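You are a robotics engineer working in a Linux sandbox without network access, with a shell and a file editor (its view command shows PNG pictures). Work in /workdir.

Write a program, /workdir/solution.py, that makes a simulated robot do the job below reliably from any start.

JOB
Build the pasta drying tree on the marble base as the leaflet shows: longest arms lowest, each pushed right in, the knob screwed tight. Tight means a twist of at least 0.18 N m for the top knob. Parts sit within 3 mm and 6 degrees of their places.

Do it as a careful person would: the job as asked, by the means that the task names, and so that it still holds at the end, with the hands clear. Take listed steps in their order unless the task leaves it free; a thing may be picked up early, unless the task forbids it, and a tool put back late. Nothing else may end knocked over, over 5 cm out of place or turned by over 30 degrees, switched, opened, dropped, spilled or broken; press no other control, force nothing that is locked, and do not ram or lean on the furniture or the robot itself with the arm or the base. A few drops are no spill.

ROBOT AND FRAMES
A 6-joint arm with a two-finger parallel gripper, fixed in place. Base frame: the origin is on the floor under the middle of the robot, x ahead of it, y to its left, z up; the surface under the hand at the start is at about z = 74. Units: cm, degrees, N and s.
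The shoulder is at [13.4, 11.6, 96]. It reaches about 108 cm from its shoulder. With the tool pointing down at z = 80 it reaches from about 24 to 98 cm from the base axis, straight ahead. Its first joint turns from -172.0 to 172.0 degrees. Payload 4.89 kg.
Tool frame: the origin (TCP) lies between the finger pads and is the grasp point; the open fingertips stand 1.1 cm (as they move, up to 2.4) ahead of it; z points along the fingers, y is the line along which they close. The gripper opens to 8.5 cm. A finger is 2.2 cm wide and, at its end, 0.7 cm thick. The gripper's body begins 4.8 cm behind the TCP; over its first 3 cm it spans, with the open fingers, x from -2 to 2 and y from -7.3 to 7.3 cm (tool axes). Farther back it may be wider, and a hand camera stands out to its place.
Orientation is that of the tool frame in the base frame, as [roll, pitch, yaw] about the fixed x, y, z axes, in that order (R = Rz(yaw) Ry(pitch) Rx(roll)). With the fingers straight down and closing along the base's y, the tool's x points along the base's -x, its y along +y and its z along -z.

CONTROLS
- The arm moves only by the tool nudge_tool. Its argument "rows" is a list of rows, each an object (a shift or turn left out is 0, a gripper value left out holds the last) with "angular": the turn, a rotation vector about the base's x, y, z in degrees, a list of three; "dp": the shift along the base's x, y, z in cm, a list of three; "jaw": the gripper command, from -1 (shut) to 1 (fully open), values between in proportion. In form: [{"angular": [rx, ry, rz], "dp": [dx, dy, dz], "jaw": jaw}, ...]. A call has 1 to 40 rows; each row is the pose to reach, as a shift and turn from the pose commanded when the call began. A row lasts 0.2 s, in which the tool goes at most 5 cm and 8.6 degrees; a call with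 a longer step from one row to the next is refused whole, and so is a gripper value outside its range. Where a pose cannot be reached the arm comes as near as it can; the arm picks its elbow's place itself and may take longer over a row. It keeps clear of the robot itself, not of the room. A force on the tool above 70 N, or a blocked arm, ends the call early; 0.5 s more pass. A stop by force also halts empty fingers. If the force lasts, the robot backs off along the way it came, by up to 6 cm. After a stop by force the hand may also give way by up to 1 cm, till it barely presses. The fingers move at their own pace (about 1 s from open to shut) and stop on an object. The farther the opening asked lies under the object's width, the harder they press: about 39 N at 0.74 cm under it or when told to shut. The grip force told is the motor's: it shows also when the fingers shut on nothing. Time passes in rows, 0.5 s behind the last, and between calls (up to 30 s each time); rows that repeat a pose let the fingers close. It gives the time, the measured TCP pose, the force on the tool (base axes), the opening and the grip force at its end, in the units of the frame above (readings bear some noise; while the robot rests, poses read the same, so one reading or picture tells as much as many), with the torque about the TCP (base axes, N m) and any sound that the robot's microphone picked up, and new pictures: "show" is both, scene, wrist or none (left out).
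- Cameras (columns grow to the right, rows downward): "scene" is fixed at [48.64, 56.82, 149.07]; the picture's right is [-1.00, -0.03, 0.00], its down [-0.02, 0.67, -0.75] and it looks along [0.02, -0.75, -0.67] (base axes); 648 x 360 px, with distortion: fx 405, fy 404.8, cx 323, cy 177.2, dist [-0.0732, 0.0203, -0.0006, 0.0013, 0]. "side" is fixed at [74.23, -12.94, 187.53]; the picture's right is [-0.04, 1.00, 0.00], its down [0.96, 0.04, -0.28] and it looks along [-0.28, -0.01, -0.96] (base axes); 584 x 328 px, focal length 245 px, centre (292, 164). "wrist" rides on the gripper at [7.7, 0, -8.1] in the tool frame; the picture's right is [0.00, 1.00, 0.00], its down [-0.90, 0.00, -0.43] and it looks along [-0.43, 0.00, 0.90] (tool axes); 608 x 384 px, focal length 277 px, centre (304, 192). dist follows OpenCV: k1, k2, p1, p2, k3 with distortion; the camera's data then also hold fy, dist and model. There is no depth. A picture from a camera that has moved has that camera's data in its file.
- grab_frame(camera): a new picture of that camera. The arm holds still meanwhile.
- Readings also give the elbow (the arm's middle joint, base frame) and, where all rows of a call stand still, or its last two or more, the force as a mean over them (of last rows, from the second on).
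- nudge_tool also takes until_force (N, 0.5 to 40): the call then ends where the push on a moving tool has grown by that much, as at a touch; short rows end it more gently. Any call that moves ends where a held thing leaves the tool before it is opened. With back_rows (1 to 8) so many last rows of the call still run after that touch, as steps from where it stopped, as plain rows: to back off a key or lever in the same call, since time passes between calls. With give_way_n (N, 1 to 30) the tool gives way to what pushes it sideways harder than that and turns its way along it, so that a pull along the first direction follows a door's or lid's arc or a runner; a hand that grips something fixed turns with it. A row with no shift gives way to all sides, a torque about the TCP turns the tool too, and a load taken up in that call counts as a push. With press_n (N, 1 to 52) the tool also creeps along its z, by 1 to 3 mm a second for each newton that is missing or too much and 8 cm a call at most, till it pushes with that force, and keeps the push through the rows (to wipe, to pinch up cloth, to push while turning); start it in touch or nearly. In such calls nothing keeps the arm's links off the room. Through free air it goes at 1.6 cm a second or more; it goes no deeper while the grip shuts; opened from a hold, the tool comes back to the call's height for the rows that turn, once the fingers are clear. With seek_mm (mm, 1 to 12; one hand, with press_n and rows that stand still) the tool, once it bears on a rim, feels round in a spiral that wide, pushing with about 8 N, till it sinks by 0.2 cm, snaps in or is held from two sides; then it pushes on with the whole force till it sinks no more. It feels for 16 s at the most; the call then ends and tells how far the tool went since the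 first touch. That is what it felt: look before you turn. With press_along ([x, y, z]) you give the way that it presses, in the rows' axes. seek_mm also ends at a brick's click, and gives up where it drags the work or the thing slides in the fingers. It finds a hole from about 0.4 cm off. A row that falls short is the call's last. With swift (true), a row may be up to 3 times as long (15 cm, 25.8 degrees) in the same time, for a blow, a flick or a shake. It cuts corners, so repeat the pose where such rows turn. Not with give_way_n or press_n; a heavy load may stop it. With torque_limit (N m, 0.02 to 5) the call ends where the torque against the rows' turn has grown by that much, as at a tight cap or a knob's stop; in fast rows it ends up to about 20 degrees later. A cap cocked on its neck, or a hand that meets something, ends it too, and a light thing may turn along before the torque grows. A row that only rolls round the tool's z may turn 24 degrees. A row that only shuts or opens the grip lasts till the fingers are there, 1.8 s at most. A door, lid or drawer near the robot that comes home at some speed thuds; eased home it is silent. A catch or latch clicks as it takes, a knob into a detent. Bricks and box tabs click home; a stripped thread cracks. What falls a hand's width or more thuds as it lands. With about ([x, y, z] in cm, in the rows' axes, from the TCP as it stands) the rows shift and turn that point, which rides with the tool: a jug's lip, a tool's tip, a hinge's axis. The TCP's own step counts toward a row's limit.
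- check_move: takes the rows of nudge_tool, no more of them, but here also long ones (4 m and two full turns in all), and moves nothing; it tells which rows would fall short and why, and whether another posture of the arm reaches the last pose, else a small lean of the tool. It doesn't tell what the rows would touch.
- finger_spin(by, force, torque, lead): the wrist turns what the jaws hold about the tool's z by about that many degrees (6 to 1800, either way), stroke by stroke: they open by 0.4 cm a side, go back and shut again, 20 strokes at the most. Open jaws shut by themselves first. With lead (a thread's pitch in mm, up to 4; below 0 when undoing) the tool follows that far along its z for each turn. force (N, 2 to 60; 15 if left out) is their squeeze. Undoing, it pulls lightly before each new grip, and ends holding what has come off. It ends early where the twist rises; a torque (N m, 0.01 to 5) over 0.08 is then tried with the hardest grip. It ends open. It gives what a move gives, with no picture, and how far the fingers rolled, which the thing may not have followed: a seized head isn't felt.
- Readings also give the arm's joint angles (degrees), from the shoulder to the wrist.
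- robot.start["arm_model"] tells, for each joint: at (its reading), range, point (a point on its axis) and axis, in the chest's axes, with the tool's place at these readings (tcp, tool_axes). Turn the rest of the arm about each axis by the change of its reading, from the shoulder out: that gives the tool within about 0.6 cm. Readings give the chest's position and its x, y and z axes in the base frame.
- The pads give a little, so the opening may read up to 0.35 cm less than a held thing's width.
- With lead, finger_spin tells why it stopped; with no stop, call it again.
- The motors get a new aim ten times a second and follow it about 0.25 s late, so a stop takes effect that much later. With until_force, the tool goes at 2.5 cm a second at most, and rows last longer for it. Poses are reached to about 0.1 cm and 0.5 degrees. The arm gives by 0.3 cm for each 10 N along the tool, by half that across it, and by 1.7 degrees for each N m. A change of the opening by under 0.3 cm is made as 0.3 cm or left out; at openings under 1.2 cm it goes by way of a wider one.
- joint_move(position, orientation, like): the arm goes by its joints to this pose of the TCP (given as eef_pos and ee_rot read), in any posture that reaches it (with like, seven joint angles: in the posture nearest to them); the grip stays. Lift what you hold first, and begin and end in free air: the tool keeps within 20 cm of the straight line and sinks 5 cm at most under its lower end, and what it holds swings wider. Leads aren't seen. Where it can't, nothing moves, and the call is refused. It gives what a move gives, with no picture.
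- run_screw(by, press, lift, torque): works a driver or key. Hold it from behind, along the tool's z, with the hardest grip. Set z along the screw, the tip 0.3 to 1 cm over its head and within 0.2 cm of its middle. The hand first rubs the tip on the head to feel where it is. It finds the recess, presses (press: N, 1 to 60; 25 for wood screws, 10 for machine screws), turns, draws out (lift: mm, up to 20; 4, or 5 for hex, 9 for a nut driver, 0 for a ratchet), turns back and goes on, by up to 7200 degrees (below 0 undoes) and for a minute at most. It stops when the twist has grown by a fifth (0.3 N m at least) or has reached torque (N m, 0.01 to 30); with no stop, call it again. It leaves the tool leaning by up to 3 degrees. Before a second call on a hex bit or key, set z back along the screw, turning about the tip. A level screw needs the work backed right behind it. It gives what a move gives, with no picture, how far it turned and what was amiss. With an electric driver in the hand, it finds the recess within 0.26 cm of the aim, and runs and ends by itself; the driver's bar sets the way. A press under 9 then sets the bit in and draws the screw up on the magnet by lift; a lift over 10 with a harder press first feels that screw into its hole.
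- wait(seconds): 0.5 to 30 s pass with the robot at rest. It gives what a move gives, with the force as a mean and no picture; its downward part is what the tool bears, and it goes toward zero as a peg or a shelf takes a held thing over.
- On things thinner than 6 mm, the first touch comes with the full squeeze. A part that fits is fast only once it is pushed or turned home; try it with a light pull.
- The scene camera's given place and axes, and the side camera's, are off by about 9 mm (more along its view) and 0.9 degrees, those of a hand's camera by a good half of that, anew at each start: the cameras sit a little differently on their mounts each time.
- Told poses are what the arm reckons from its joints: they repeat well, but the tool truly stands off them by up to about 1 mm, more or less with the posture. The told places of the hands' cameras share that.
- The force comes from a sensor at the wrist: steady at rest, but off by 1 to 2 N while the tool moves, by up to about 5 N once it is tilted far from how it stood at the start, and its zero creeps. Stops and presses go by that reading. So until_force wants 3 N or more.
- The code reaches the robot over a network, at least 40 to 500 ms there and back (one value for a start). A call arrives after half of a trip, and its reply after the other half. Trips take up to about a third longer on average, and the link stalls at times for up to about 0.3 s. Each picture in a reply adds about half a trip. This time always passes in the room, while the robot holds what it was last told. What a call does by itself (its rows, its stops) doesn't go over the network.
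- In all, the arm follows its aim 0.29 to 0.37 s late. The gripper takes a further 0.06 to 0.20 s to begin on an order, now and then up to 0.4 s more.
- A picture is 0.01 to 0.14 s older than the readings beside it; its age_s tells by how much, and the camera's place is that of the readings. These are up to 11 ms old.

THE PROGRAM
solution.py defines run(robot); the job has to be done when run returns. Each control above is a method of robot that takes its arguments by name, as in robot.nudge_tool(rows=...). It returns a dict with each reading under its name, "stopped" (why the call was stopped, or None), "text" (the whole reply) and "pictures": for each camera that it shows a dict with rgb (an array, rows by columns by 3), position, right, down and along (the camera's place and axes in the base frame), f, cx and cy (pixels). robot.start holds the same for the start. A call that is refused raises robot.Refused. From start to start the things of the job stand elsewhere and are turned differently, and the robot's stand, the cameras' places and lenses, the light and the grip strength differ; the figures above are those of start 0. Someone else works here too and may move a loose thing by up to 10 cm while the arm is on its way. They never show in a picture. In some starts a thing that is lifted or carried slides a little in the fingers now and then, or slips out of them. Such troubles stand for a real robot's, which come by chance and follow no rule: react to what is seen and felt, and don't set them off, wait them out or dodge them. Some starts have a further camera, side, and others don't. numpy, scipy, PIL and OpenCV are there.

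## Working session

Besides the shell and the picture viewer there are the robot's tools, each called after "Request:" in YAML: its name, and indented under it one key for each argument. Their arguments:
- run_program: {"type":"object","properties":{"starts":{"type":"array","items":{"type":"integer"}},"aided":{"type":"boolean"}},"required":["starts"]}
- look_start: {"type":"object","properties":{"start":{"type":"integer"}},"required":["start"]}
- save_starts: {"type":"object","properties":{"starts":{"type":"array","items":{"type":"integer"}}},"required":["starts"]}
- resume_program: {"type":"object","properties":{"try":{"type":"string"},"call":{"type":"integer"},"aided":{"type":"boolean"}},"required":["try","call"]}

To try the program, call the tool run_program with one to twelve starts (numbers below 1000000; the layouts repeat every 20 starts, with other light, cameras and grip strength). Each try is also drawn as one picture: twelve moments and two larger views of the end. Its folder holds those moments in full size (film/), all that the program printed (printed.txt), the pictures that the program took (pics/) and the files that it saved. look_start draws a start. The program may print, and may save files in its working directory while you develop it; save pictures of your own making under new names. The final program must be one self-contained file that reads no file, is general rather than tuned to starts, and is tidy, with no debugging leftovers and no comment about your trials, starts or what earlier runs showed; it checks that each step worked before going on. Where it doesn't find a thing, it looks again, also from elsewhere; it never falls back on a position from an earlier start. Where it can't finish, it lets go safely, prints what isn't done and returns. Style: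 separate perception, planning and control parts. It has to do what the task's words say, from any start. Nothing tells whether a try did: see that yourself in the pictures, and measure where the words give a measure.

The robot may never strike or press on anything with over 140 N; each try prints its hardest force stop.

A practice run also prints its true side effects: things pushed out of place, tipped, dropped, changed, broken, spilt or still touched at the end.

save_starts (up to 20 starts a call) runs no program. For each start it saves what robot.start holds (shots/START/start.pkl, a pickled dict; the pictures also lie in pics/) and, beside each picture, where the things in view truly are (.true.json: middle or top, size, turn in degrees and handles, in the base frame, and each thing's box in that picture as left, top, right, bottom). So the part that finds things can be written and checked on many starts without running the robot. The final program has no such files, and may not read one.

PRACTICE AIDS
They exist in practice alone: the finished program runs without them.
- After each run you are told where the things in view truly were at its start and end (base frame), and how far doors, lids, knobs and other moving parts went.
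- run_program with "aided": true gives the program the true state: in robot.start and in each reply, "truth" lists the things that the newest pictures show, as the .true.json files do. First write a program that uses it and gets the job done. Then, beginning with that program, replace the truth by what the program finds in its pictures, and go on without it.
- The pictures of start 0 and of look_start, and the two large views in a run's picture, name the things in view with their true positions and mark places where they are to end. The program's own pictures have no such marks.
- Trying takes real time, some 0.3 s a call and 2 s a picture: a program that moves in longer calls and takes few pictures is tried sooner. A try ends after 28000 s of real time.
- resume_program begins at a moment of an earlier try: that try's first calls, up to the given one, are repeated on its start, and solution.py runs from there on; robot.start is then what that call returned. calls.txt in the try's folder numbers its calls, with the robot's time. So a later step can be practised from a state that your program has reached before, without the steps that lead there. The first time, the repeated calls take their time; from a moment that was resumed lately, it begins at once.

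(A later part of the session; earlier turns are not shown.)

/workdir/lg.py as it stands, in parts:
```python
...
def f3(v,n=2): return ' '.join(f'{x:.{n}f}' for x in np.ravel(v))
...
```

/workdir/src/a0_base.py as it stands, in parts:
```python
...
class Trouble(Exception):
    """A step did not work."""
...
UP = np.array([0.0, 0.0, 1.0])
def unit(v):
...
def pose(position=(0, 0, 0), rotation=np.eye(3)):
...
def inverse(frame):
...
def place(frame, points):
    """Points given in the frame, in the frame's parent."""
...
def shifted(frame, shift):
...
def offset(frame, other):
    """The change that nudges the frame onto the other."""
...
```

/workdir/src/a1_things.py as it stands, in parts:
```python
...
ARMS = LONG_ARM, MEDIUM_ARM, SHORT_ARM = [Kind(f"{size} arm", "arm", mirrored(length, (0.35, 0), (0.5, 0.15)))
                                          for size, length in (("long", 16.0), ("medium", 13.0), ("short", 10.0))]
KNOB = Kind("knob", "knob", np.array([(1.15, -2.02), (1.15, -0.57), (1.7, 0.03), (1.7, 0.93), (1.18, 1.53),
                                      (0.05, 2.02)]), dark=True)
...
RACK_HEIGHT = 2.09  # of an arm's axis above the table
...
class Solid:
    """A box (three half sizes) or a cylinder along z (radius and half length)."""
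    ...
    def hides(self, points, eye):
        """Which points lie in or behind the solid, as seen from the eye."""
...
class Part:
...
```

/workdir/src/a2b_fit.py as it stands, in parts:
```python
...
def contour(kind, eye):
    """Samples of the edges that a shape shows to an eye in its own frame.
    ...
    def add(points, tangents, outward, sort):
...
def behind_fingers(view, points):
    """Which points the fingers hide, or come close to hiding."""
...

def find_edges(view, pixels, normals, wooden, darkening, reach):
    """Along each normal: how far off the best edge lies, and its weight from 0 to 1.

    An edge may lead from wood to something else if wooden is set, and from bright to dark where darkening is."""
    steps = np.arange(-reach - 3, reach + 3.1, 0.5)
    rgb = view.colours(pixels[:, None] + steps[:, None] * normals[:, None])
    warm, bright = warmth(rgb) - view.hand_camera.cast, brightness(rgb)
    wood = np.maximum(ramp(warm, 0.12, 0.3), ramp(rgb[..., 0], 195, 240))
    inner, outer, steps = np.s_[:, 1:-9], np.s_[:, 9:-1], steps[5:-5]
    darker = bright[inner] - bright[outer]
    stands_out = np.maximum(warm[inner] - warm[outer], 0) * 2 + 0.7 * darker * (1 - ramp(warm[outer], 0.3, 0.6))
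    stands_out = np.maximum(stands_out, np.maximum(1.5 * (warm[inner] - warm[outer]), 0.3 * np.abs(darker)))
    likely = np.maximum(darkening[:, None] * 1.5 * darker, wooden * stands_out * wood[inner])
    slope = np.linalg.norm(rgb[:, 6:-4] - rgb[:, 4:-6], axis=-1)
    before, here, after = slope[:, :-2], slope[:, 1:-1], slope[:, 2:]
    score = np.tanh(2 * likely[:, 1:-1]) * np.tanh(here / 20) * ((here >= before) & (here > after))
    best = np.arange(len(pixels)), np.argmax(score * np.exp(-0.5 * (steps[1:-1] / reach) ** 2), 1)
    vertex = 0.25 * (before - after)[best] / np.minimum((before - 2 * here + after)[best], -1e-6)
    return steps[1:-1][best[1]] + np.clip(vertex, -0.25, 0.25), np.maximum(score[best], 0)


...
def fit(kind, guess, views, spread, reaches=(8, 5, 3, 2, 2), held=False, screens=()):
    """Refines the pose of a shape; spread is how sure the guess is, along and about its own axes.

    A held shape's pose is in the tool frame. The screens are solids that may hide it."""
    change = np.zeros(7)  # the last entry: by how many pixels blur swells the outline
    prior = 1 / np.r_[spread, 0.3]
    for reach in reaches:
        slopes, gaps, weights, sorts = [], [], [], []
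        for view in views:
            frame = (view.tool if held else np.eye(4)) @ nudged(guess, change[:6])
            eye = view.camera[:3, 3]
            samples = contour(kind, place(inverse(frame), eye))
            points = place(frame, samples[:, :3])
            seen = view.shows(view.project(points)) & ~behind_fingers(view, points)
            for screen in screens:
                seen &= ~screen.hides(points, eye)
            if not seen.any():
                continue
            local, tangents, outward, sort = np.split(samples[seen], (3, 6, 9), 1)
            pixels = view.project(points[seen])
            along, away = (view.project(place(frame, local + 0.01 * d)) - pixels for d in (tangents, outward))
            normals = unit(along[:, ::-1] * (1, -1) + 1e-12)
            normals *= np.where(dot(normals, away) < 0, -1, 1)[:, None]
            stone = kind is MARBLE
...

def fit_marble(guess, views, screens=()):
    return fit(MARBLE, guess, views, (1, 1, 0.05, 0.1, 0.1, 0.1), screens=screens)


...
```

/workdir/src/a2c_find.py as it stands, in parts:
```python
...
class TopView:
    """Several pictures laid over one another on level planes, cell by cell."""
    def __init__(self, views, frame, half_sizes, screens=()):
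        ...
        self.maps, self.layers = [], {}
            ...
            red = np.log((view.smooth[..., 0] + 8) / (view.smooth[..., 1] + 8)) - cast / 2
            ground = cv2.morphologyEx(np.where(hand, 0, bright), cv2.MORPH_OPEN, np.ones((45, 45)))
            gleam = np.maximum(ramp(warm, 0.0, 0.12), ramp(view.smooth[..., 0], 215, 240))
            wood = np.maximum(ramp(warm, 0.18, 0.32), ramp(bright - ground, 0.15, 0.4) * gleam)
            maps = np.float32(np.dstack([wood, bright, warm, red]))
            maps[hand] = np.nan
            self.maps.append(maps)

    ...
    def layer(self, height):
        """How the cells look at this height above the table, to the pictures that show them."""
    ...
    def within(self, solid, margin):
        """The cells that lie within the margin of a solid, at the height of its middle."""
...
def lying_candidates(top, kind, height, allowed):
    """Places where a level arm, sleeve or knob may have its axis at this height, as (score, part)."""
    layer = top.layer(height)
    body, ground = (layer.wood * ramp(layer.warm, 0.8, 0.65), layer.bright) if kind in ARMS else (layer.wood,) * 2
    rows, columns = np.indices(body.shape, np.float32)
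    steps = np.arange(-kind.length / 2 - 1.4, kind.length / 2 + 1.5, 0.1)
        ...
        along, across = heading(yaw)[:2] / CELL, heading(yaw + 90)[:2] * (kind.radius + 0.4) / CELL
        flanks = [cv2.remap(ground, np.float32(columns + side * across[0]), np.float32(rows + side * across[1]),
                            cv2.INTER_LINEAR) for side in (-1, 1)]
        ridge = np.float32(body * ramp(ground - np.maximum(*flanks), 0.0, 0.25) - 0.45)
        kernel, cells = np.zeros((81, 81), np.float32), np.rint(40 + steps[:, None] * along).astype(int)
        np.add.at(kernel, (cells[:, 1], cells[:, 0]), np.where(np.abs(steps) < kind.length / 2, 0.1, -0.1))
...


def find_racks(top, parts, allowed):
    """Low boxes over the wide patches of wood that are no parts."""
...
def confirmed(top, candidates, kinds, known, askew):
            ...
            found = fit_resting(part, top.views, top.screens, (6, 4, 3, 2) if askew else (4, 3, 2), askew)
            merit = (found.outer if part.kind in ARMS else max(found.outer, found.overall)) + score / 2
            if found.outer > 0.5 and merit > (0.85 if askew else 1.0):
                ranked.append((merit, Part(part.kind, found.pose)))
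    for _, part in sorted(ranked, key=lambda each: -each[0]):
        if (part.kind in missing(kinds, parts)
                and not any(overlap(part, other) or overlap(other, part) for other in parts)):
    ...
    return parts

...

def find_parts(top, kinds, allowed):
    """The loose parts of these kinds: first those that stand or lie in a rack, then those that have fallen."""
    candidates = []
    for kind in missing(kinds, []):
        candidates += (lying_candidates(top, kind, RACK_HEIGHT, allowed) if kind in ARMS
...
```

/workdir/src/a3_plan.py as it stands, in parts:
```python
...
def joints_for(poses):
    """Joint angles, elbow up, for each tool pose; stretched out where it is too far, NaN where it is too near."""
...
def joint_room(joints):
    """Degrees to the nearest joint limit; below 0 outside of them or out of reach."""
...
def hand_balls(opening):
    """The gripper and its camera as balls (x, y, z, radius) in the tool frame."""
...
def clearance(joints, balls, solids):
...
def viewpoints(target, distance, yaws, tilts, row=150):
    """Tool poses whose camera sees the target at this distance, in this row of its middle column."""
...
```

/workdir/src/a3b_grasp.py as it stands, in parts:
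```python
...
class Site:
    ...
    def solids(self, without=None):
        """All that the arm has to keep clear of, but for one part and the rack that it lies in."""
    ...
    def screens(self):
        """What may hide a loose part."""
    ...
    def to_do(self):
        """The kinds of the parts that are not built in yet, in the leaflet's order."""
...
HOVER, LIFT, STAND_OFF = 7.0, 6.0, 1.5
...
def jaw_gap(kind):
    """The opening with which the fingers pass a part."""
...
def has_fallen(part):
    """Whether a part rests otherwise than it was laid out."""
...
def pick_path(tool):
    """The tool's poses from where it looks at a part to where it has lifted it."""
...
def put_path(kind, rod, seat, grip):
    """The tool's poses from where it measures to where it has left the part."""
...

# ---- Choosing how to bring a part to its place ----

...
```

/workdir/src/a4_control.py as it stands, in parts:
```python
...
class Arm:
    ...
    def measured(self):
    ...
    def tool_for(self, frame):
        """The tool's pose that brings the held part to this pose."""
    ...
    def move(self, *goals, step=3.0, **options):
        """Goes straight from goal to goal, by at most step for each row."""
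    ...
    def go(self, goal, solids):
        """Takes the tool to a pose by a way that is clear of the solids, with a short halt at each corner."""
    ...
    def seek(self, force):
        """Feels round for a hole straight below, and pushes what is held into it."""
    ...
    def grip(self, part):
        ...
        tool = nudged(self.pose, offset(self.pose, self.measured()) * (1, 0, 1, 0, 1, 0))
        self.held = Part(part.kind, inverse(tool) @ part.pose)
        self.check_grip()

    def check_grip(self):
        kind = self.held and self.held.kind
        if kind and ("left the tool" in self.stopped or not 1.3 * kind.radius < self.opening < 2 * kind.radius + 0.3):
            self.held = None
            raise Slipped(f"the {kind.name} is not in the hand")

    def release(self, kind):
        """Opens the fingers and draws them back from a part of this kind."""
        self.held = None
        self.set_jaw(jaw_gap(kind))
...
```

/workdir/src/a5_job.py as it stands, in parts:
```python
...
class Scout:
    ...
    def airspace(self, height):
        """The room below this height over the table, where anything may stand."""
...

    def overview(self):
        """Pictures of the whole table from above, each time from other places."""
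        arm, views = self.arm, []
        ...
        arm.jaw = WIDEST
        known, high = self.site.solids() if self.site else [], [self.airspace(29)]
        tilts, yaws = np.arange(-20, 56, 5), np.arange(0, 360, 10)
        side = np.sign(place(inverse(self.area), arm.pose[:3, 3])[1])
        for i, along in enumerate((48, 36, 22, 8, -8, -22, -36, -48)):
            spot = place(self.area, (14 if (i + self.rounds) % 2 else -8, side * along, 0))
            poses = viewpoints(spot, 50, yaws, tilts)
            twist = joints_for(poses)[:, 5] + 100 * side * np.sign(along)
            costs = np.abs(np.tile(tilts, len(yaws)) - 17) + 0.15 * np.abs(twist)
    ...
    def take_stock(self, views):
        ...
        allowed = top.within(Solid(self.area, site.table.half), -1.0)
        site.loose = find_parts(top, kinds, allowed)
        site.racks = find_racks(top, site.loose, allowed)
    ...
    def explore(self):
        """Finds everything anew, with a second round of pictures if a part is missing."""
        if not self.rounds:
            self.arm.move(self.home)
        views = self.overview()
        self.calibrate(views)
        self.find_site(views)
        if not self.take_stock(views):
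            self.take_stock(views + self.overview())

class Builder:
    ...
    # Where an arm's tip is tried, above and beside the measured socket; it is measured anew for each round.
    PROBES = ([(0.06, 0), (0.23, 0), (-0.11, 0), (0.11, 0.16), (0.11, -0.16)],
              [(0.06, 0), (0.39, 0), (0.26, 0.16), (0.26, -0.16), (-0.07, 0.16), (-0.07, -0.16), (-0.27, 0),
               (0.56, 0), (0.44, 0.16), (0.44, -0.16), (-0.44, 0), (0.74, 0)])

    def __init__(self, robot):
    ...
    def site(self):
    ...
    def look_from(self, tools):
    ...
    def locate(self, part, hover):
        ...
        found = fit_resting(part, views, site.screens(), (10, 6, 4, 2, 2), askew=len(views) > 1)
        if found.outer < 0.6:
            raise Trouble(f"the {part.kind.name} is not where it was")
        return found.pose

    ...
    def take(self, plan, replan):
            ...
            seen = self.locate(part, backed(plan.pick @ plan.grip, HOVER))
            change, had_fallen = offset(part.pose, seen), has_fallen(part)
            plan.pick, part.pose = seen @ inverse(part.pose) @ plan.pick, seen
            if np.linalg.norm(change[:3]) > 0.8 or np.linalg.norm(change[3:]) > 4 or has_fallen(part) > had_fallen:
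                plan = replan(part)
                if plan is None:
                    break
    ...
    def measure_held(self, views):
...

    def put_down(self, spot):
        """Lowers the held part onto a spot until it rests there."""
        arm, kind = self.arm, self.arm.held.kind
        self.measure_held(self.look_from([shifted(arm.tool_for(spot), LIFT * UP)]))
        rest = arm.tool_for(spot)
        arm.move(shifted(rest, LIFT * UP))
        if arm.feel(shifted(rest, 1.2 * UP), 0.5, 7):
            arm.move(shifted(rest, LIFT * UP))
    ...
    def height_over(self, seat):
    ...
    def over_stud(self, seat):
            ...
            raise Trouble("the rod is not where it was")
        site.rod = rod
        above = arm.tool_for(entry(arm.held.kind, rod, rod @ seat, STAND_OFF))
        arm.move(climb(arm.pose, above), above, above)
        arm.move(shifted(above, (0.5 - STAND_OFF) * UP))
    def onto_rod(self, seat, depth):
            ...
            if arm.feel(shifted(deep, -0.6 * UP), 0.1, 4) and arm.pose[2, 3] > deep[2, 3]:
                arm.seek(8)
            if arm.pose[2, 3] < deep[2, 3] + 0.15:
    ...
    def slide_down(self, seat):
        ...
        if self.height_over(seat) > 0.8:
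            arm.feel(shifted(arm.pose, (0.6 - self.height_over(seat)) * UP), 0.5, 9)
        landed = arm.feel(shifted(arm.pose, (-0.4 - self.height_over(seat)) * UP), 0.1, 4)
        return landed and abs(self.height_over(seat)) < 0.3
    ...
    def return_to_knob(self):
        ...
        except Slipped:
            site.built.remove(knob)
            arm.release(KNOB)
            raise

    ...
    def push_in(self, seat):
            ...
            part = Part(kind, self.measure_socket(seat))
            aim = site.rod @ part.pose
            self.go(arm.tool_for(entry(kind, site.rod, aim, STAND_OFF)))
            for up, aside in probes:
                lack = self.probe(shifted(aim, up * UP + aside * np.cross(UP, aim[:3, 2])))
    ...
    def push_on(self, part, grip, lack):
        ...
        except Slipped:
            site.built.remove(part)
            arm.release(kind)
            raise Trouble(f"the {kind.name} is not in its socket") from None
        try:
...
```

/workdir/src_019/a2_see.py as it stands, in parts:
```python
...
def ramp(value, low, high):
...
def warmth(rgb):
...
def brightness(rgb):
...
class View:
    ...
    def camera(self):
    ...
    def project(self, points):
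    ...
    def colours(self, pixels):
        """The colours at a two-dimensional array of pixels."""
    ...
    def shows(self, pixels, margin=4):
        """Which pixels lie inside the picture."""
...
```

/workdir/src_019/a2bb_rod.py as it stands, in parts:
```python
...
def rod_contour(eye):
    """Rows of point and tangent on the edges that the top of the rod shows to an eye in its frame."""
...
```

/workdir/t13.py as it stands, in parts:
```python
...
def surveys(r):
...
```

```bash
cd /workdir; python - <<'E'
def edit(p,*pairs):
    s=open(p).read()
    for a,b in pairs:
        assert s.count(a)==1,(p,a,s.count(a))
        s=s.replace(a,b)
    open(p,'w').write(s)

edit('src/a2b_fit.py',
('''def find_edges(view,''','''def in_sight(view, points, screens):
    """Which points the picture shows. The screens are solids that may hide them."""
    seen = view.shows(view.project(points)) & ~behind_fingers(view, points)
    for screen in screens:
        seen &= ~screen.hides(points, view.camera[:3, 3])
    return seen


def find_edges(view,'''),
('''    A held shape's pose is in the tool frame. The screens are solids that may hide it."""''','''    A held shape's pose is in the tool frame."""'''),
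('''            eye = view.camera[:3, 3]
            samples = contour(kind, place(inverse(frame), eye))
            points = place(frame, samples[:, :3])
            seen = view.shows(view.project(points)) & ~behind_fingers(view, points)
            for screen in screens:
                seen &= ~screen.hides(points, eye)
''','''            samples = contour(kind, place(inverse(frame), view.camera[:3, 3]))
            points = place(frame, samples[:, :3])
            seen = in_sight(view, points, screens)
'''),
('''def fit_marble(''','''def looks_right(part, views, screens):
    """Whether an arm is pale and even all along, which tells it from the rails and ledges of a rack."""
    if part.kind not in ARMS:
        return True
    half, looks = part.kind.length / 2, []
    axis = place(part.pose, np.arange(0.4 - half, half - 0.3, 0.4)[:, None] * UP)
    for view in views:
        points = axis[in_sight(view, axis, screens)]
        if len(points) > 8:
            across = unit(np.cross(part.pose[:3, 2], view.camera[:3, 3] - part.centre))
            rgb = view.colours(view.project(points + np.array([0, -0.9, 0.9])[:, None, None] * across))
            warm, bright = warmth(rgb) - view.hand_camera.cast, brightness(rgb)
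            stands_out = ((bright[0] > bright[1:] + 0.03) | (warm[1:] < 0.15)).all(0)
            uneven = np.percentile(np.abs(bright[0, 2:] - bright[0, :-2]), 75)
            looks.append((0.58 - np.median(warm[0]), 0.13 - uneven, stands_out.mean() - 0.55))
    return bool(looks) and np.median(looks, 0).min() > 0


def fit_marble('''))

edit('src/a2bb_rod.py',
('''    eye = view.camera[:3, 3]
    samples = rod_contour(place(inverse(frame), eye))
    points = place(frame, samples[:, :3])
    seen = view.shows(view.project(points)) & ~behind_fingers(view, points)
    if held:
        seen &= ~Solid(view.tool @ held.frame, held.half).hides(points, eye)
''','''    samples = rod_contour(place(inverse(frame), view.camera[:3, 3]))
    points = place(frame, samples[:, :3])
    seen = in_sight(view, points, [Solid(view.tool @ held.frame, held.half)] if held else [])
'''))

edit('src/a2c_find.py',
('''            ground = cv2.morphologyEx(np.where(hand, 0, bright), cv2.MORPH_OPEN, np.ones((45, 45)))
            gleam = np.maximum(ramp(warm, 0.0, 0.12), ramp(view.smooth[..., 0], 215, 240))
            wood = np.maximum(ramp(warm, 0.18, 0.32), ramp(bright - ground, 0.15, 0.4) * gleam)
''','''            ground = cv2.morphologyEx(np.where(hand, 0, bright), cv2.MORPH_OPEN, np.ones((45, 45)))
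            tint, glare = ramp(warm, 0.0, 0.12), ramp(view.smooth[..., 0], 215, 240)
            wood = np.max([ramp(warm, 0.18, 0.32), ramp(bright - ground, 0.15, 0.4) * np.maximum(tint, glare),
                           tint * glare], 0)
'''),
('''    body, ground = (layer.wood * ramp(layer.warm, 0.8, 0.65), layer.bright) if kind in ARMS else (layer.wood,) * 2
    rows, columns''','''    body, looks = layer.wood * (ramp(layer.warm, 0.75, 0.6) if kind in ARMS else 1), np.dstack(layer[:3])
    rows, columns'''),
('''        flanks = [cv2.remap(ground, np.float32(columns + side * across[0]), np.float32(rows + side * across[1]),
                            cv2.INTER_LINEAR) for side in (-1, 1)]
        ridge = np.float32(body * ramp(ground - np.maximum(*flanks), 0.0, 0.25) - 0.45)
''','''        flanks = [cv2.remap(looks, np.float32(columns + side * across[0]), np.float32(rows + side * across[1]),
                            cv2.INTER_LINEAR) for side in (-1, 1)]
        woodier, brighter, warmer = np.moveaxis(looks - flanks, -1, 0)
        contrast = (brighter + 0.7 * np.abs(warmer) if kind in ARMS else woodier).min(0)
        ridge = np.float32(body * ramp(contrast, 0.0, 0.25) - 0.45)
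'''),
('''            merit = (found.outer if part.kind in ARMS else max(found.outer, found.overall)) + score / 2
            if found.outer > 0.5 and merit > (0.85 if askew else 1.0):
                ranked.append((merit, Part(part.kind, found.pose)))
''','''            merit = (found.outer if part.kind in ARMS else max(found.outer, found.overall)) + score / 2
            part = Part(part.kind, found.pose)
            if found.outer > 0.5 and merit > (0.85 if askew else 1.0) and looks_right(part, top.views, top.screens):
                ranked.append((merit, part))
'''),
('''def find_parts(top, kinds, allowed):
    """The loose parts of these kinds: first those that stand or lie in a rack, then those that have fallen."""
    candidates = []
''','''def find_parts(top, kinds, allowed, expected):
    """The loose parts of these kinds: first those that are as expected or as laid out, then those that have fallen."""
    candidates = [(0.9, part) for part in expected]
'''))

edit('src/a3b_grasp.py',
('''# ---- Choosing how to bring''','''def passable(path, kind, solids):
    """Whether a planned path can still be taken, now that it has been corrected by what was measured."""
    joints = joints_for(path)
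    return joint_room(joints).min() > -3 and clearance(joints, hand_balls(jaw_gap(kind)), solids).min() > -0.3


# ---- Choosing how to bring'''))

edit('src/a4_control.py',
('''        self.held = Part(part.kind, inverse(tool) @ part.pose)
        self.check_grip()

    def check_grip(self):
        kind = self.held and self.held.kind
        if kind and ("left the tool" in self.stopped or not 1.3 * kind.radius < self.opening < 2 * kind.radius + 0.3):
''','''        self.held = Part(part.kind, inverse(tool) @ part.pose)
        try:
            self.check_grip(0.82 if part.kind in ARMS else 0.65)
        except Slipped:
            self.release(part.kind)
            raise

    def check_grip(self, least=0.65):
        """The opening has to match the held part, and be at least this share of its greatest width."""
        kind = self.held and self.held.kind
        if kind and ("left the tool" in self.stopped or not least < self.opening / (2 * kind.radius) < 1.25):
'''))

edit('src/a5_job.py',
('''    def overview(self):
        """Pictures of the whole table from above, each time from other places."""''','''    def overview(self, distance, height):
        """Pictures of the whole table, each time from other places. The arm stays above the height."""'''),
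("[self.airspace(29)]\n        tilts","[self.airspace(height)]\n        tilts"),
('''            spot = place(self.area, (14 if (i + self.rounds) % 2 else -8, side * along, 0))
            poses = viewpoints(spot, 50, yaws, tilts)
''','''            spot = place(self.area, (-8 if i % 2 else 14, side * along + 4 * (self.rounds % 3 - 1), 0))
            poses = viewpoints(spot, distance, yaws, tilts)
'''),
("find_parts(top, kinds, allowed)","find_parts(top, kinds, allowed, site.loose)"),
("with a second round of pictures if","with a second, closer round of pictures if"),
("views = self.overview()\n","views = self.overview(50, 29)\n"),
("views + self.overview())","views + self.overview(36, 13))"),
('''    PROBES = ([(0.06, 0), (0.23, 0), (-0.11, 0), (0.11, 0.16), (0.11, -0.16)],
              [(0.06, 0), (0.39, 0), (0.26, 0.16), (0.26, -0.16), (-0.07, 0.16), (-0.07, -0.16), (-0.27, 0),
               (0.56, 0), (0.44, 0.16), (0.44, -0.16), (-0.44, 0), (0.74, 0)])
''','''    PROBES = ([(0.02, 0), (-0.15, 0), (0.19, 0), (0.02, 0.17), (0.02, -0.17), (-0.32, 0)],
              [(0.02, 0), (0.36, 0), (0.2, 0.16), (0.2, -0.16), (-0.16, 0.16), (-0.16, -0.16), (0.53, 0),
               (0.38, 0.16), (0.38, -0.16), (-0.49, 0), (0.7, 0)])
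'''),
('''        if found.outer < 0.6:
            raise Trouble(f"the {part.kind.name} is not where it was")
''','''        if found.outer < 0.6 or not looks_right(Part(part.kind, found.pose), views, site.screens()):
            raise Trouble(f"the {part.kind.name} is not where it was")
'''),
('''            change, had_fallen = offset(part.pose, seen), has_fallen(part)
            plan.pick, part.pose = seen @ inverse(part.pose) @ plan.pick, seen
            if np.linalg.norm(change[:3]) > 0.8 or np.linalg.norm(change[3:]) > 4 or has_fallen(part) > had_fallen:
''','''            change, had_fallen = offset(part.pose, seen), has_fallen(part)
            plan.pick, part.pose = seen @ inverse(part.pose) @ plan.pick, seen
            if (np.linalg.norm(change[:3]) > 0.8 or np.linalg.norm(change[3:]) > 4 or has_fallen(part) > had_fallen
                    or not passable(pick_path(plan.pick @ plan.grip), part.kind, self.site.solids(part))):
'''),
('''    def put_down(self, spot):
        """Lowers the held part onto a spot until it rests there."""
        arm, kind = self.arm, self.arm.held.kind
        self.measure_held(self.look_from([shifted(arm.tool_for(spot), LIFT * UP)]))
        rest = arm.tool_for(spot)
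        arm.move(shifted(rest, LIFT * UP))
''','''    def check_room(self, path, solids):
        if not passable(path, self.arm.held.kind, solids):
            raise Trouble(f"there is no room with the {self.arm.held.kind.name} as it sits in the hand")

    def resting_at(self, spot):
        """The tool's pose that leaves the held part at a spot."""
        rest = self.arm.tool_for(spot)
        self.check_room(pick_path(rest), self.site.solids(Part(self.arm.held.kind, spot)))
        return rest

    def put_down(self, spot):
        """Lowers the held part onto a spot until it rests there."""
        arm, kind = self.arm, self.arm.held.kind
        self.measure_held(self.look_from([shifted(self.resting_at(spot), LIFT * UP)]))
        rest = self.resting_at(spot)
        arm.move(shifted(rest, LIFT * UP))
'''),
('''        site.rod = rod
        above =''','''        site.rod = rod
        self.check_room(put_path(arm.held.kind, rod, rod @ seat, inverse(arm.held.pose)), site.solids())
        above ='''),
("arm.seek(8)","arm.seek(12)"),
("self.height_over(seat)) * UP), 0.5, 9)","self.height_over(seat)) * UP), 0.5, 22)"),
("(-0.4 - self.height_over(seat)) * UP), 0.1, 4)","(-0.7 - self.height_over(seat)) * UP), 0.1, 10)"),
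('''            site.built.remove(knob)
            arm.release(KNOB)
''','''            site.built.remove(knob)
'''),
('''            site.built.remove(part)
            arm.release(kind)
''','''            site.built.remove(part)
'''),
('''            aim = site.rod @ part.pose
            self.go(''','''            aim = site.rod @ part.pose
            self.check_room(put_path(kind, site.rod, aim, inverse(arm.held.pose)), site.solids())
            self.go('''))
E
cat > t14.py <<'E'
from t13 import *
for r in sys.argv[1:]:
    first=None
    for c,V,s,area,found in surveys(r):
        first=first or found
        if c>600: break
        t=time.time();top=TopView(V,area,np.add(s.table.half[:2],4),s.screens());allowed=top.within(Solid(area,s.table.half),-1.0)
        kinds=s.to_do();P=find_parts(top,kinds,allowed,[])
        sc=[min([x for x,q in lying_candidates(top,p.kind,RACK_HEIGHT,allowed) if np.linalg.norm(q.centre-p.centre)<1][:1] or [0]) for p in P if p.kind is SHORT_ARM]
        new=[(p.kind.name,f3(p.centre,1)) for p in P if not any(o.kind is p.kind and np.linalg.norm(o.centre-p.centre)<1 for o in first)]
        print(r[-3:],c,len(P),'of',len(kinds),f3(sc),new,len(find_racks(top,P,allowed)),'%.0fs'%(time.time()-t),flush=True)
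E
(python t14.py 023_start205 023_start200 > v/f1.txt 2>&1 &  python t14.py 023_start20{1,2,3,4,6,7,8,9} > v/f2.txt 2>&1; wait); cat v/f1.txt v/f2.txt | cut -c1-200
```

```text
205 32 19 of 19 0.94 0.98 0.94 0.95 [] 2 16s
205 293 7 of 7 0.94 0.95 0.95 0.92 [('short sleeve', '26.4 -70.1 75.8')] 2 11s
205 310 7 of 7 0.94 0.94 0.95 0.93 [('short sleeve', '26.4 -70.1 75.8')] 2 22s
205 379 4 of 5 0.98 0.95 0.93 [('short arm', '34.9 -51.4 76.1')] 2 20s
205 402 4 of 5 0.95 0.99 0.98 [('short arm', '34.8 -51.4 76.1')] 2 22s
205 419 4 of 5 0.95 0.95 0.94 [('short arm', '34.8 -51.4 76.1')] 2 35s
205 500 1 of 2  [] 2 16s
205 525 2 of 2 0.00 [('short arm', '88.4 -8.4 74.5')] 2 16s
205 542 2 of 2 0.00 [('short arm', '88.4 -8.4 74.5')] 2 25s
205 559 2 of 2 0.00 [('short arm', '88.4 -8.4 74.5')] 2 17s
205 576 2 of 2 0.00 [('short arm', '88.4 -8.4 74.5')] 2 33s
205 593 2 of 2 0.00 [('short arm', '88.4 -8.4 74.5')] 2 20s
200 32 19 of 19 0.97 0.94 0.97 0.96 [] 2 19s
201 32 19 of 19 0.97 0.97 0.95 0.96 [] 2 15s
202 32 19 of 19 0.98 0.95 0.97 0.95 [] 2 15s
202 396 2 of 2 0.94 [] 2 8s
203 32 19 of 19 0.96 0.97 0.97 0.97 [] 2 19s
204 32 19 of 19 0.96 0.96 0.96 0.95 [] 2 22s
206 32 19 of 19 0.98 0.97 0.96 0.97 [] 2 21s
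207 32 19 of 19 0.97 0.98 0.99 0.95 [] 2 20s
208 32 19 of 19 0.97 0.96 0.99 0.96 [] 2 15s
209 33 19 of 19 0.97 0.96 0.97 0.96 [] 2 16s
```

```bash
cd /workdir && ls && ls src && wc -l src/*.py && cat mk.sh
```

```text
dev
env.py
fake.py
lc.py
lg.py
mk.sh
ortho.py
ortho2.py
pics
runs
shots
solution.py
src
src_019
start0
t.py
t10.py
t11.py
t12.py
t13.py
t14.py
t2.py
t3.py
t4.py
t5.py
t6.py
t7.py
t8.py
t9.py
t_kin.py
t_plan.py
tr.py
v
vw.py
a0_base.py
a1_things.py
a2_see.py
a2b_fit.py
a2bb_rod.py
a2c_find.py
a3_plan.py
a3b_grasp.py
a4_control.py
a5_job.py
  122 src/a0_base.py
  117 src/a1_things.py
  105 src/a2_see.py
  252 src/a2b_fit.py
   57 src/a2bb_rod.py
  214 src/a2c_find.py
  166 src/a3_plan.py
  324 src/a3b_grasp.py
  156 src/a4_control.py
  486 src/a5_job.py
 1999 total
#!/bin/bash
cd /workdir; if [ "$1" = final ]; then cat src/a*.py > solution.py; else cat src/a*.py dev/rec.py "$@" > solution.py; fi; python -m pyflakes solution.py 2>/dev/null; python -c "import ast;ast.parse(open('solution.py').read())"
```

```bash
cd /workdir && cat src/a0_base.py src/a1_things.py src/a2_see.py
```

```text
"""Builds the pasta drying tree on its marble base.

The hand camera surveys the table. Then, in the leaflet's order, each part is looked at again,
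gripped, measured in the hand against the rod or its socket, and put in under a force limit.
Sections: geometry, things, perception, planning, control, job. Units: cm, degrees, N.
"""
from collections import namedtuple
from contextlib import suppress
from dataclasses import dataclass
from functools import cached_property
from itertools import islice, product

import cv2
import numpy as np
from scipy.optimize import least_squares
from scipy.spatial.transform import Rotation


class Trouble(Exception):
    """A step did not work."""


class Slipped(Trouble):
    """The hand has lost its part."""


# ======================================================================================
# Geometry. A pose is a 4 x 4 matrix.
# ======================================================================================

UP = np.array([0.0, 0.0, 1.0])


def unit(v):
    return np.asarray(v, float) / np.linalg.norm(v, axis=-1, keepdims=True)


def dot(a, b):
    return np.sum(a * b, -1)


def heading(degrees):
    """The level unit vector with this azimuth."""
    a = np.radians(degrees)
    return np.stack([np.cos(a), np.sin(a), np.zeros_like(a)], -1)


def azimuth(v):
    return np.degrees(np.arctan2(v[1], v[0]))


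def wrap(angle, period=360.0):
    return (angle + period / 2) % period - period / 2


def turn(*vector):
    """The rotation matrix of a rotation vector."""
    return Rotation.from_rotvec(vector, degrees=True).as_matrix()


def turn_vector(matrix):
    return Rotation.from_matrix(matrix).as_rotvec(degrees=True)


def pose(position=(0, 0, 0), rotation=np.eye(3)):
    result = np.eye(4)
    result[:3, :3], result[:3, 3] = rotation, position
    return result


def inverse(frame):
    return pose(-frame[:3, :3].T @ frame[:3, 3], frame[:3, :3].T)


def place(frame, points):
    """Points given in the frame, in the frame's parent."""
    return np.asarray(points) @ frame[:3, :3].T + frame[:3, 3]


def shifted(frame, shift):
    return pose(frame[:3, 3] + shift, frame[:3, :3])


def backed(frame, distance):
    """The frame drawn back along its own z."""
    return frame @ pose(-distance * UP)


def nudged(frame, change):
    """The frame shifted by change[:3] and turned by change[3:], both in its own axes."""
    return frame @ pose(change[:3], turn(*change[3:]))


def offset(frame, other):
    """The change that nudges the frame onto the other."""
    step = inverse(frame) @ other
    return np.r_[step[:3, 3], turn_vector(step[:3, :3])]


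def upright(position, yaw=0.0):
    return pose(position, turn(0, 0, yaw))


def lying(position, yaw):
    """A frame whose z is level at this azimuth and whose x points up."""
    return pose(position, np.c_[UP, np.cross(heading(yaw), UP), heading(yaw)])


def levelled(frame, height):
    """The frame moved to this height, with its z swung level."""
    swing = np.degrees(np.arcsin(frame[2, 2])) * unit(np.cross(UP, frame[:3, 2]))
    return pose((*frame[:2, 3], height), turn(*swing) @ frame[:3, :3])


def leaning(yaw, tilt):
    """Tool axes with the camera side toward yaw and the fingers tilted that way from straight down."""
    return turn(0, 0, yaw) @ np.diag([1.0, -1.0, -1.0]) @ turn(0, tilt, 0)


def box_corners(*spans):
    return np.array(list(product(*spans)), float)


# ======================================================================================
# Things: the robot's hand and the parts of the kit.
# ======================================================================================

TABLE, TABLE_DEPTH, TABLE_WIDTH = 74.0, 55.0, 120.0
WIDEST = 8.53
CAMERA_MOUNT = pose([7.69, 0.0, -8.11], turn(0, -25.5, 0) @ turn(0, 0, 90))


def fingertip(opening):
    """How far the fingertips stand ahead of the TCP."""
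    return 1.1 + np.sqrt(5.7 ** 2 - (opening / 2 - 0.6) ** 2) - 4.37


@dataclass(frozen=True, eq=False)
class Kind:
    """A turned shape about the z axis, with its origin in its middle."""
    name: str
    family: str
    profile: np.ndarray  # (radius, z) from bottom to top
    dark: bool = False

    @property
    def length(self):
        return 2 * self.profile[-1, 1]

    @property
    def radius(self):
        return self.profile[:, 0].max()

    @property
    def sockets(self):
        """The azimuths of a hub's sockets; the faces of its square bore lie at 0, 90, ..."""
        return [yaw + 45 * self.dark for yaw in range(0, 360, 90) if self.family == "hub"]


def mirrored(length, *end):
    """The profile of a shape with two like ends, each given as (radius, distance from the end)."""
    half = np.array(end) - (0, length / 2)
    return np.r_[half, half[::-1] * (1, -1)]


SLEEVE_END = (1.5, 0), (1.5, 0.5), (1.2, 1.4)
LONG_SLEEVE = Kind("long sleeve", "sleeve", mirrored(10.0, *SLEEVE_END))
SHORT_SLEEVE = Kind("short sleeve", "sleeve", mirrored(3.6, *SLEEVE_END))
PALE_HUB = Kind("pale hub", "hub", mirrored(2.4, (2.65, 0), (2.8, 0.15)))
DARK_HUB = Kind("dark hub", "hub", PALE_HUB.profile, dark=True)
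ARMS = LONG_ARM, MEDIUM_ARM, SHORT_ARM = [Kind(f"{size} arm", "arm", mirrored(length, (0.35, 0), (0.5, 0.15)))
                                          for size, length in (("long", 16.0), ("medium", 13.0), ("short", 10.0))]
KNOB = Kind("knob", "knob", np.array([(1.15, -2.02), (1.15, -0.57), (1.7, 0.03), (1.7, 0.93), (1.18, 1.53),
                                      (0.05, 2.02)]), dark=True)
STUD = Kind("stud", "base", np.array([(0.3, -0.69), (0.3, 0.5), (0.25, 0.62), (0.15, 0.69)]))
MARBLE = Kind("marble base", "base", mirrored(2.4, (8.3, 0), (8.5, 0.2)))

LEAFLET_STEPS = ([LONG_SLEEVE, PALE_HUB] + [LONG_ARM] * 4 + [SHORT_SLEEVE, DARK_HUB] + [MEDIUM_ARM] * 4
                 + [SHORT_SLEEVE, PALE_HUB] + [SHORT_ARM] * 4 + [KNOB])

SQUARE_BORE, ROUND_BORE, SOCKET_WIDTH, SOCKET_DEPTH = 0.86, 1.2, 1.05, 2.0
DROOP = 3.0  # of an arm in its socket
ROD_WIDTH, THREAD_PITCH = 0.8, 1.0  # the pitch in mm
ROD_SHOULDER = 25.5  # above the middle of the marble
RACK_HEIGHT = 2.09  # of an arm's axis above the table
LEAFLET_WIDTH, LEAFLET_HEIGHT, LEAFLET_DEPTH = 42.0, 26.7, 13.0


@dataclass
class Solid:
    """A box (three half sizes) or a cylinder along z (radius and half length)."""
    frame: np.ndarray
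    half: tuple

    def distance(self, points):
        local = np.abs((points - self.frame[:3, 3]) @ self.frame[:3, :3])
        if len(self.half) == 2:
            local = np.stack([np.hypot(local[..., 0], local[..., 1]), local[..., 2]], -1)
        over = local - self.half
        return np.linalg.norm(np.maximum(over, 0), axis=-1) + np.minimum(over.max(-1), 0)

    def hides(self, points, eye):
        """Which points lie in or behind the solid, as seen from the eye."""
        start, way = place(inverse(self.frame), eye), (points - eye) @ self.frame[:3, :3] + 1e-9
        half = np.array(self.half)[[-len(self.half), 1 if len(self.half) == 3 else 0, -1]]
        one, other = (half - start) / way, (-half - start) / way
        enters, leaves = np.minimum(one, other).max(-1), np.maximum(one, other).min(-1)
        if len(self.half) == 2:
            square = dot(way[..., :2], way[..., :2])
            middle = -(way[..., :2] @ start[:2]) / square
            root = np.sqrt(np.maximum(middle ** 2 - (start[:2] @ start[:2] - half[0] ** 2) / square, 0))
            enters, leaves = np.maximum(enters, middle - root), np.minimum(leaves, middle + root)
        return np.maximum(enters, 0) < np.minimum(leaves, 1)


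@dataclass(eq=False)
class Part:
    kind: Kind
    pose: np.ndarray

    @property
    def centre(self):
        return self.pose[:3, 3]

    @property
    def stands(self):
        return abs(self.pose[2, 2]) > 0.9

    def solid(self, margin=0.0):
        return Solid(self.pose, (self.kind.radius + margin, self.kind.length / 2 + margin))


def leaflet_solids(frame, margin):
    """The leaning sheet and the prop behind it; the frame lies mid on its lower edge, x toward the prop."""
    lean = np.degrees(np.arctan2(LEAFLET_DEPTH, LEAFLET_HEIGHT))
    sheet = frame @ pose([LEAFLET_DEPTH / 2, 0, LEAFLET_HEIGHT / 2], turn(0, lean, 0))
    half = np.array([0.2, LEAFLET_WIDTH / 2, np.hypot(LEAFLET_DEPTH, LEAFLET_HEIGHT) / 2])
    return [Solid(sheet, half + margin), Solid(sheet @ pose([6, 0, -3]), half + (6, 0, -3) + margin),
            Solid(frame @ pose([10, 0, 0]), half * (0, 1, 0) + (10, 0, 0.5) + margin)]

# ======================================================================================
# Perception
# ======================================================================================

@dataclass
class HandCamera:
    """What is learnt about the hand camera while the job runs."""
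    error: tuple = (0.0,) * 6  # its true place against the told one, in its own axes
    cast: float = 0.0  # the warmth that grey has in its pictures


def ramp(value, low, high):
    return np.clip((value - low) / (high - low), 0, 1)


def warmth(rgb):
    return np.log((rgb[..., 0] + 8.0) / (rgb[..., 2] + 8.0))


def brightness(rgb):
    return np.log(rgb[..., 1] + 8.0)


class View:
    """One picture from the hand camera."""

    def __init__(self, picture, hand_camera, opening):
        self.rgb = np.asarray(picture["rgb"])
        axes = np.c_[picture["right"], picture["down"], picture["along"]]
        self.told = pose(picture["position"], Rotation.from_matrix(axes).as_matrix())
        self.smooth = cv2.GaussianBlur(np.float32(self.rgb), (0, 0), 0.6)
        self.tool = self.told @ inverse(CAMERA_MOUNT)
        self.focal, self.centre = picture["f"], np.array([picture["cx"], picture["cy"]])
        self.hand_camera, self.opening = hand_camera, opening

    @property
    def camera(self):
        return nudged(self.told, self.hand_camera.error)

    @cached_property
    def edge_energy(self):
        """The products of the picture's slopes, xx, xy and yy, blurred so that a thin line counts as one edge."""
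        dx, dy = (cv2.Sobel(self.smooth, -1, *order, scale=1 / 8) for order in ((1, 0), (0, 1)))
        return cv2.GaussianBlur(np.dstack([dot(dx, dx), dot(dx, dy), dot(dy, dy)]), (0, 0), 0.8)

    def project(self, points):
        local = place(inverse(self.camera), points)
        return self.centre + self.focal * local[..., :2] / np.maximum(local[..., 2:], 0.5)

    def colours(self, pixels):
        """The colours at a two-dimensional array of pixels."""
        return cv2.remap(self.smooth, np.float32(pixels), None, cv2.INTER_LINEAR, borderMode=cv2.BORDER_REPLICATE)

    def shows(self, pixels, margin=4):
        """Which pixels lie inside the picture."""
        return np.all((pixels > margin) & (pixels < np.array(self.rgb.shape[1::-1]) - margin - 1), -1)

    def rays(self, pixels):
        """Lines of sight in the camera's own axes."""
        return unit(np.c_[(pixels - self.centre) / self.focal, np.ones(len(pixels))])

    def hand_mask(self, margin):
        """The pixels that the gripper covers, and those within the margin of them."""
        mask = np.zeros(self.rgb.shape[:2], np.uint8)
        gap, tip = self.opening / 2, fingertip(self.opening)
        pad = np.r_[box_corners((-1.1, 1.1), (gap, gap + 0.75), [tip]),
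                    box_corners((-1.1, 1.1), (gap, gap + 1.3), (tip - 0.65, tip - 3.8))]
        link = np.r_[box_corners((-1.9, 1.9), (gap - 0.3, gap + 2.2), [tip - 3.9]),
                     box_corners((-1.9, 1.9), (0, 7.3), [-6.0])]
        for piece, side in product((pad, link), (1, -1)):
            outline = cv2.convexHull(self.project(place(self.tool, piece * (1, side, 1))).astype(np.int32))
            cv2.fillConvexPoly(mask, outline, 1)
        return cv2.dilate(mask, np.ones((2 * margin + 1,) * 2, np.uint8)) > 0


def calibrate(views):
    """The mount error that best makes the lines of sight to matching spots meet."""
    sift, matcher = cv2.SIFT_create(1200, contrastThreshold=0.02, enable_precise_upscale=True), cv2.BFMatcher()
    spots = []
    for view in views:
        keys, looks = sift.detectAndCompute(cv2.cvtColor(view.rgb, cv2.COLOR_RGB2GRAY), np.uint8(~view.hand_mask(25)))
        spots.append((view.rays(np.array([key.pt for key in keys]).reshape(-1, 2)), looks))
    pairs = np.array([(i, j, *spots[i][0][best.queryIdx], *spots[j][0][best.trainIdx])
                      for i in range(len(views)) for j in range(i) if min(len(spots[i][0]), len(spots[j][0])) > 1
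                      for best, second in matcher.knnMatch(spots[i][1], spots[j][1], 2)
                      if best.distance < 0.7 * second.distance])
    told = np.array([view.told for view in views])

    def misses(error, chosen):
        cameras = told @ nudged(np.eye(4), error)
        one, other = cameras[chosen[:, 0].astype(int)], cameras[chosen[:, 1].astype(int)]
        ray = np.einsum("nij,nj->ni", one[:, :3, :3], chosen[:, 2:5])
        other_ray = np.einsum("nij,nj->ni", other[:, :3, :3], chosen[:, 5:8])
        baseline = (one - other)[:, :3, 3]
        normal, other_normal = np.cross(baseline, ray), np.cross(baseline, other_ray)
        spread = np.sqrt(dot(normal, normal) + dot(other_normal, other_normal)) + 1e-9
        return views[0].focal * dot(normal, other_ray) / spread

    error = np.zeros(6)
    for gate in (15.0, 4.0, 1.5):
        chosen = pairs[np.abs(misses(error, pairs)) < gate]
        error = least_squares(lambda e: np.r_[misses(e, chosen), np.tile(e / 8, 100)], error,
                              loss="cauchy", f_scale=gate / 4).x
    return error
```

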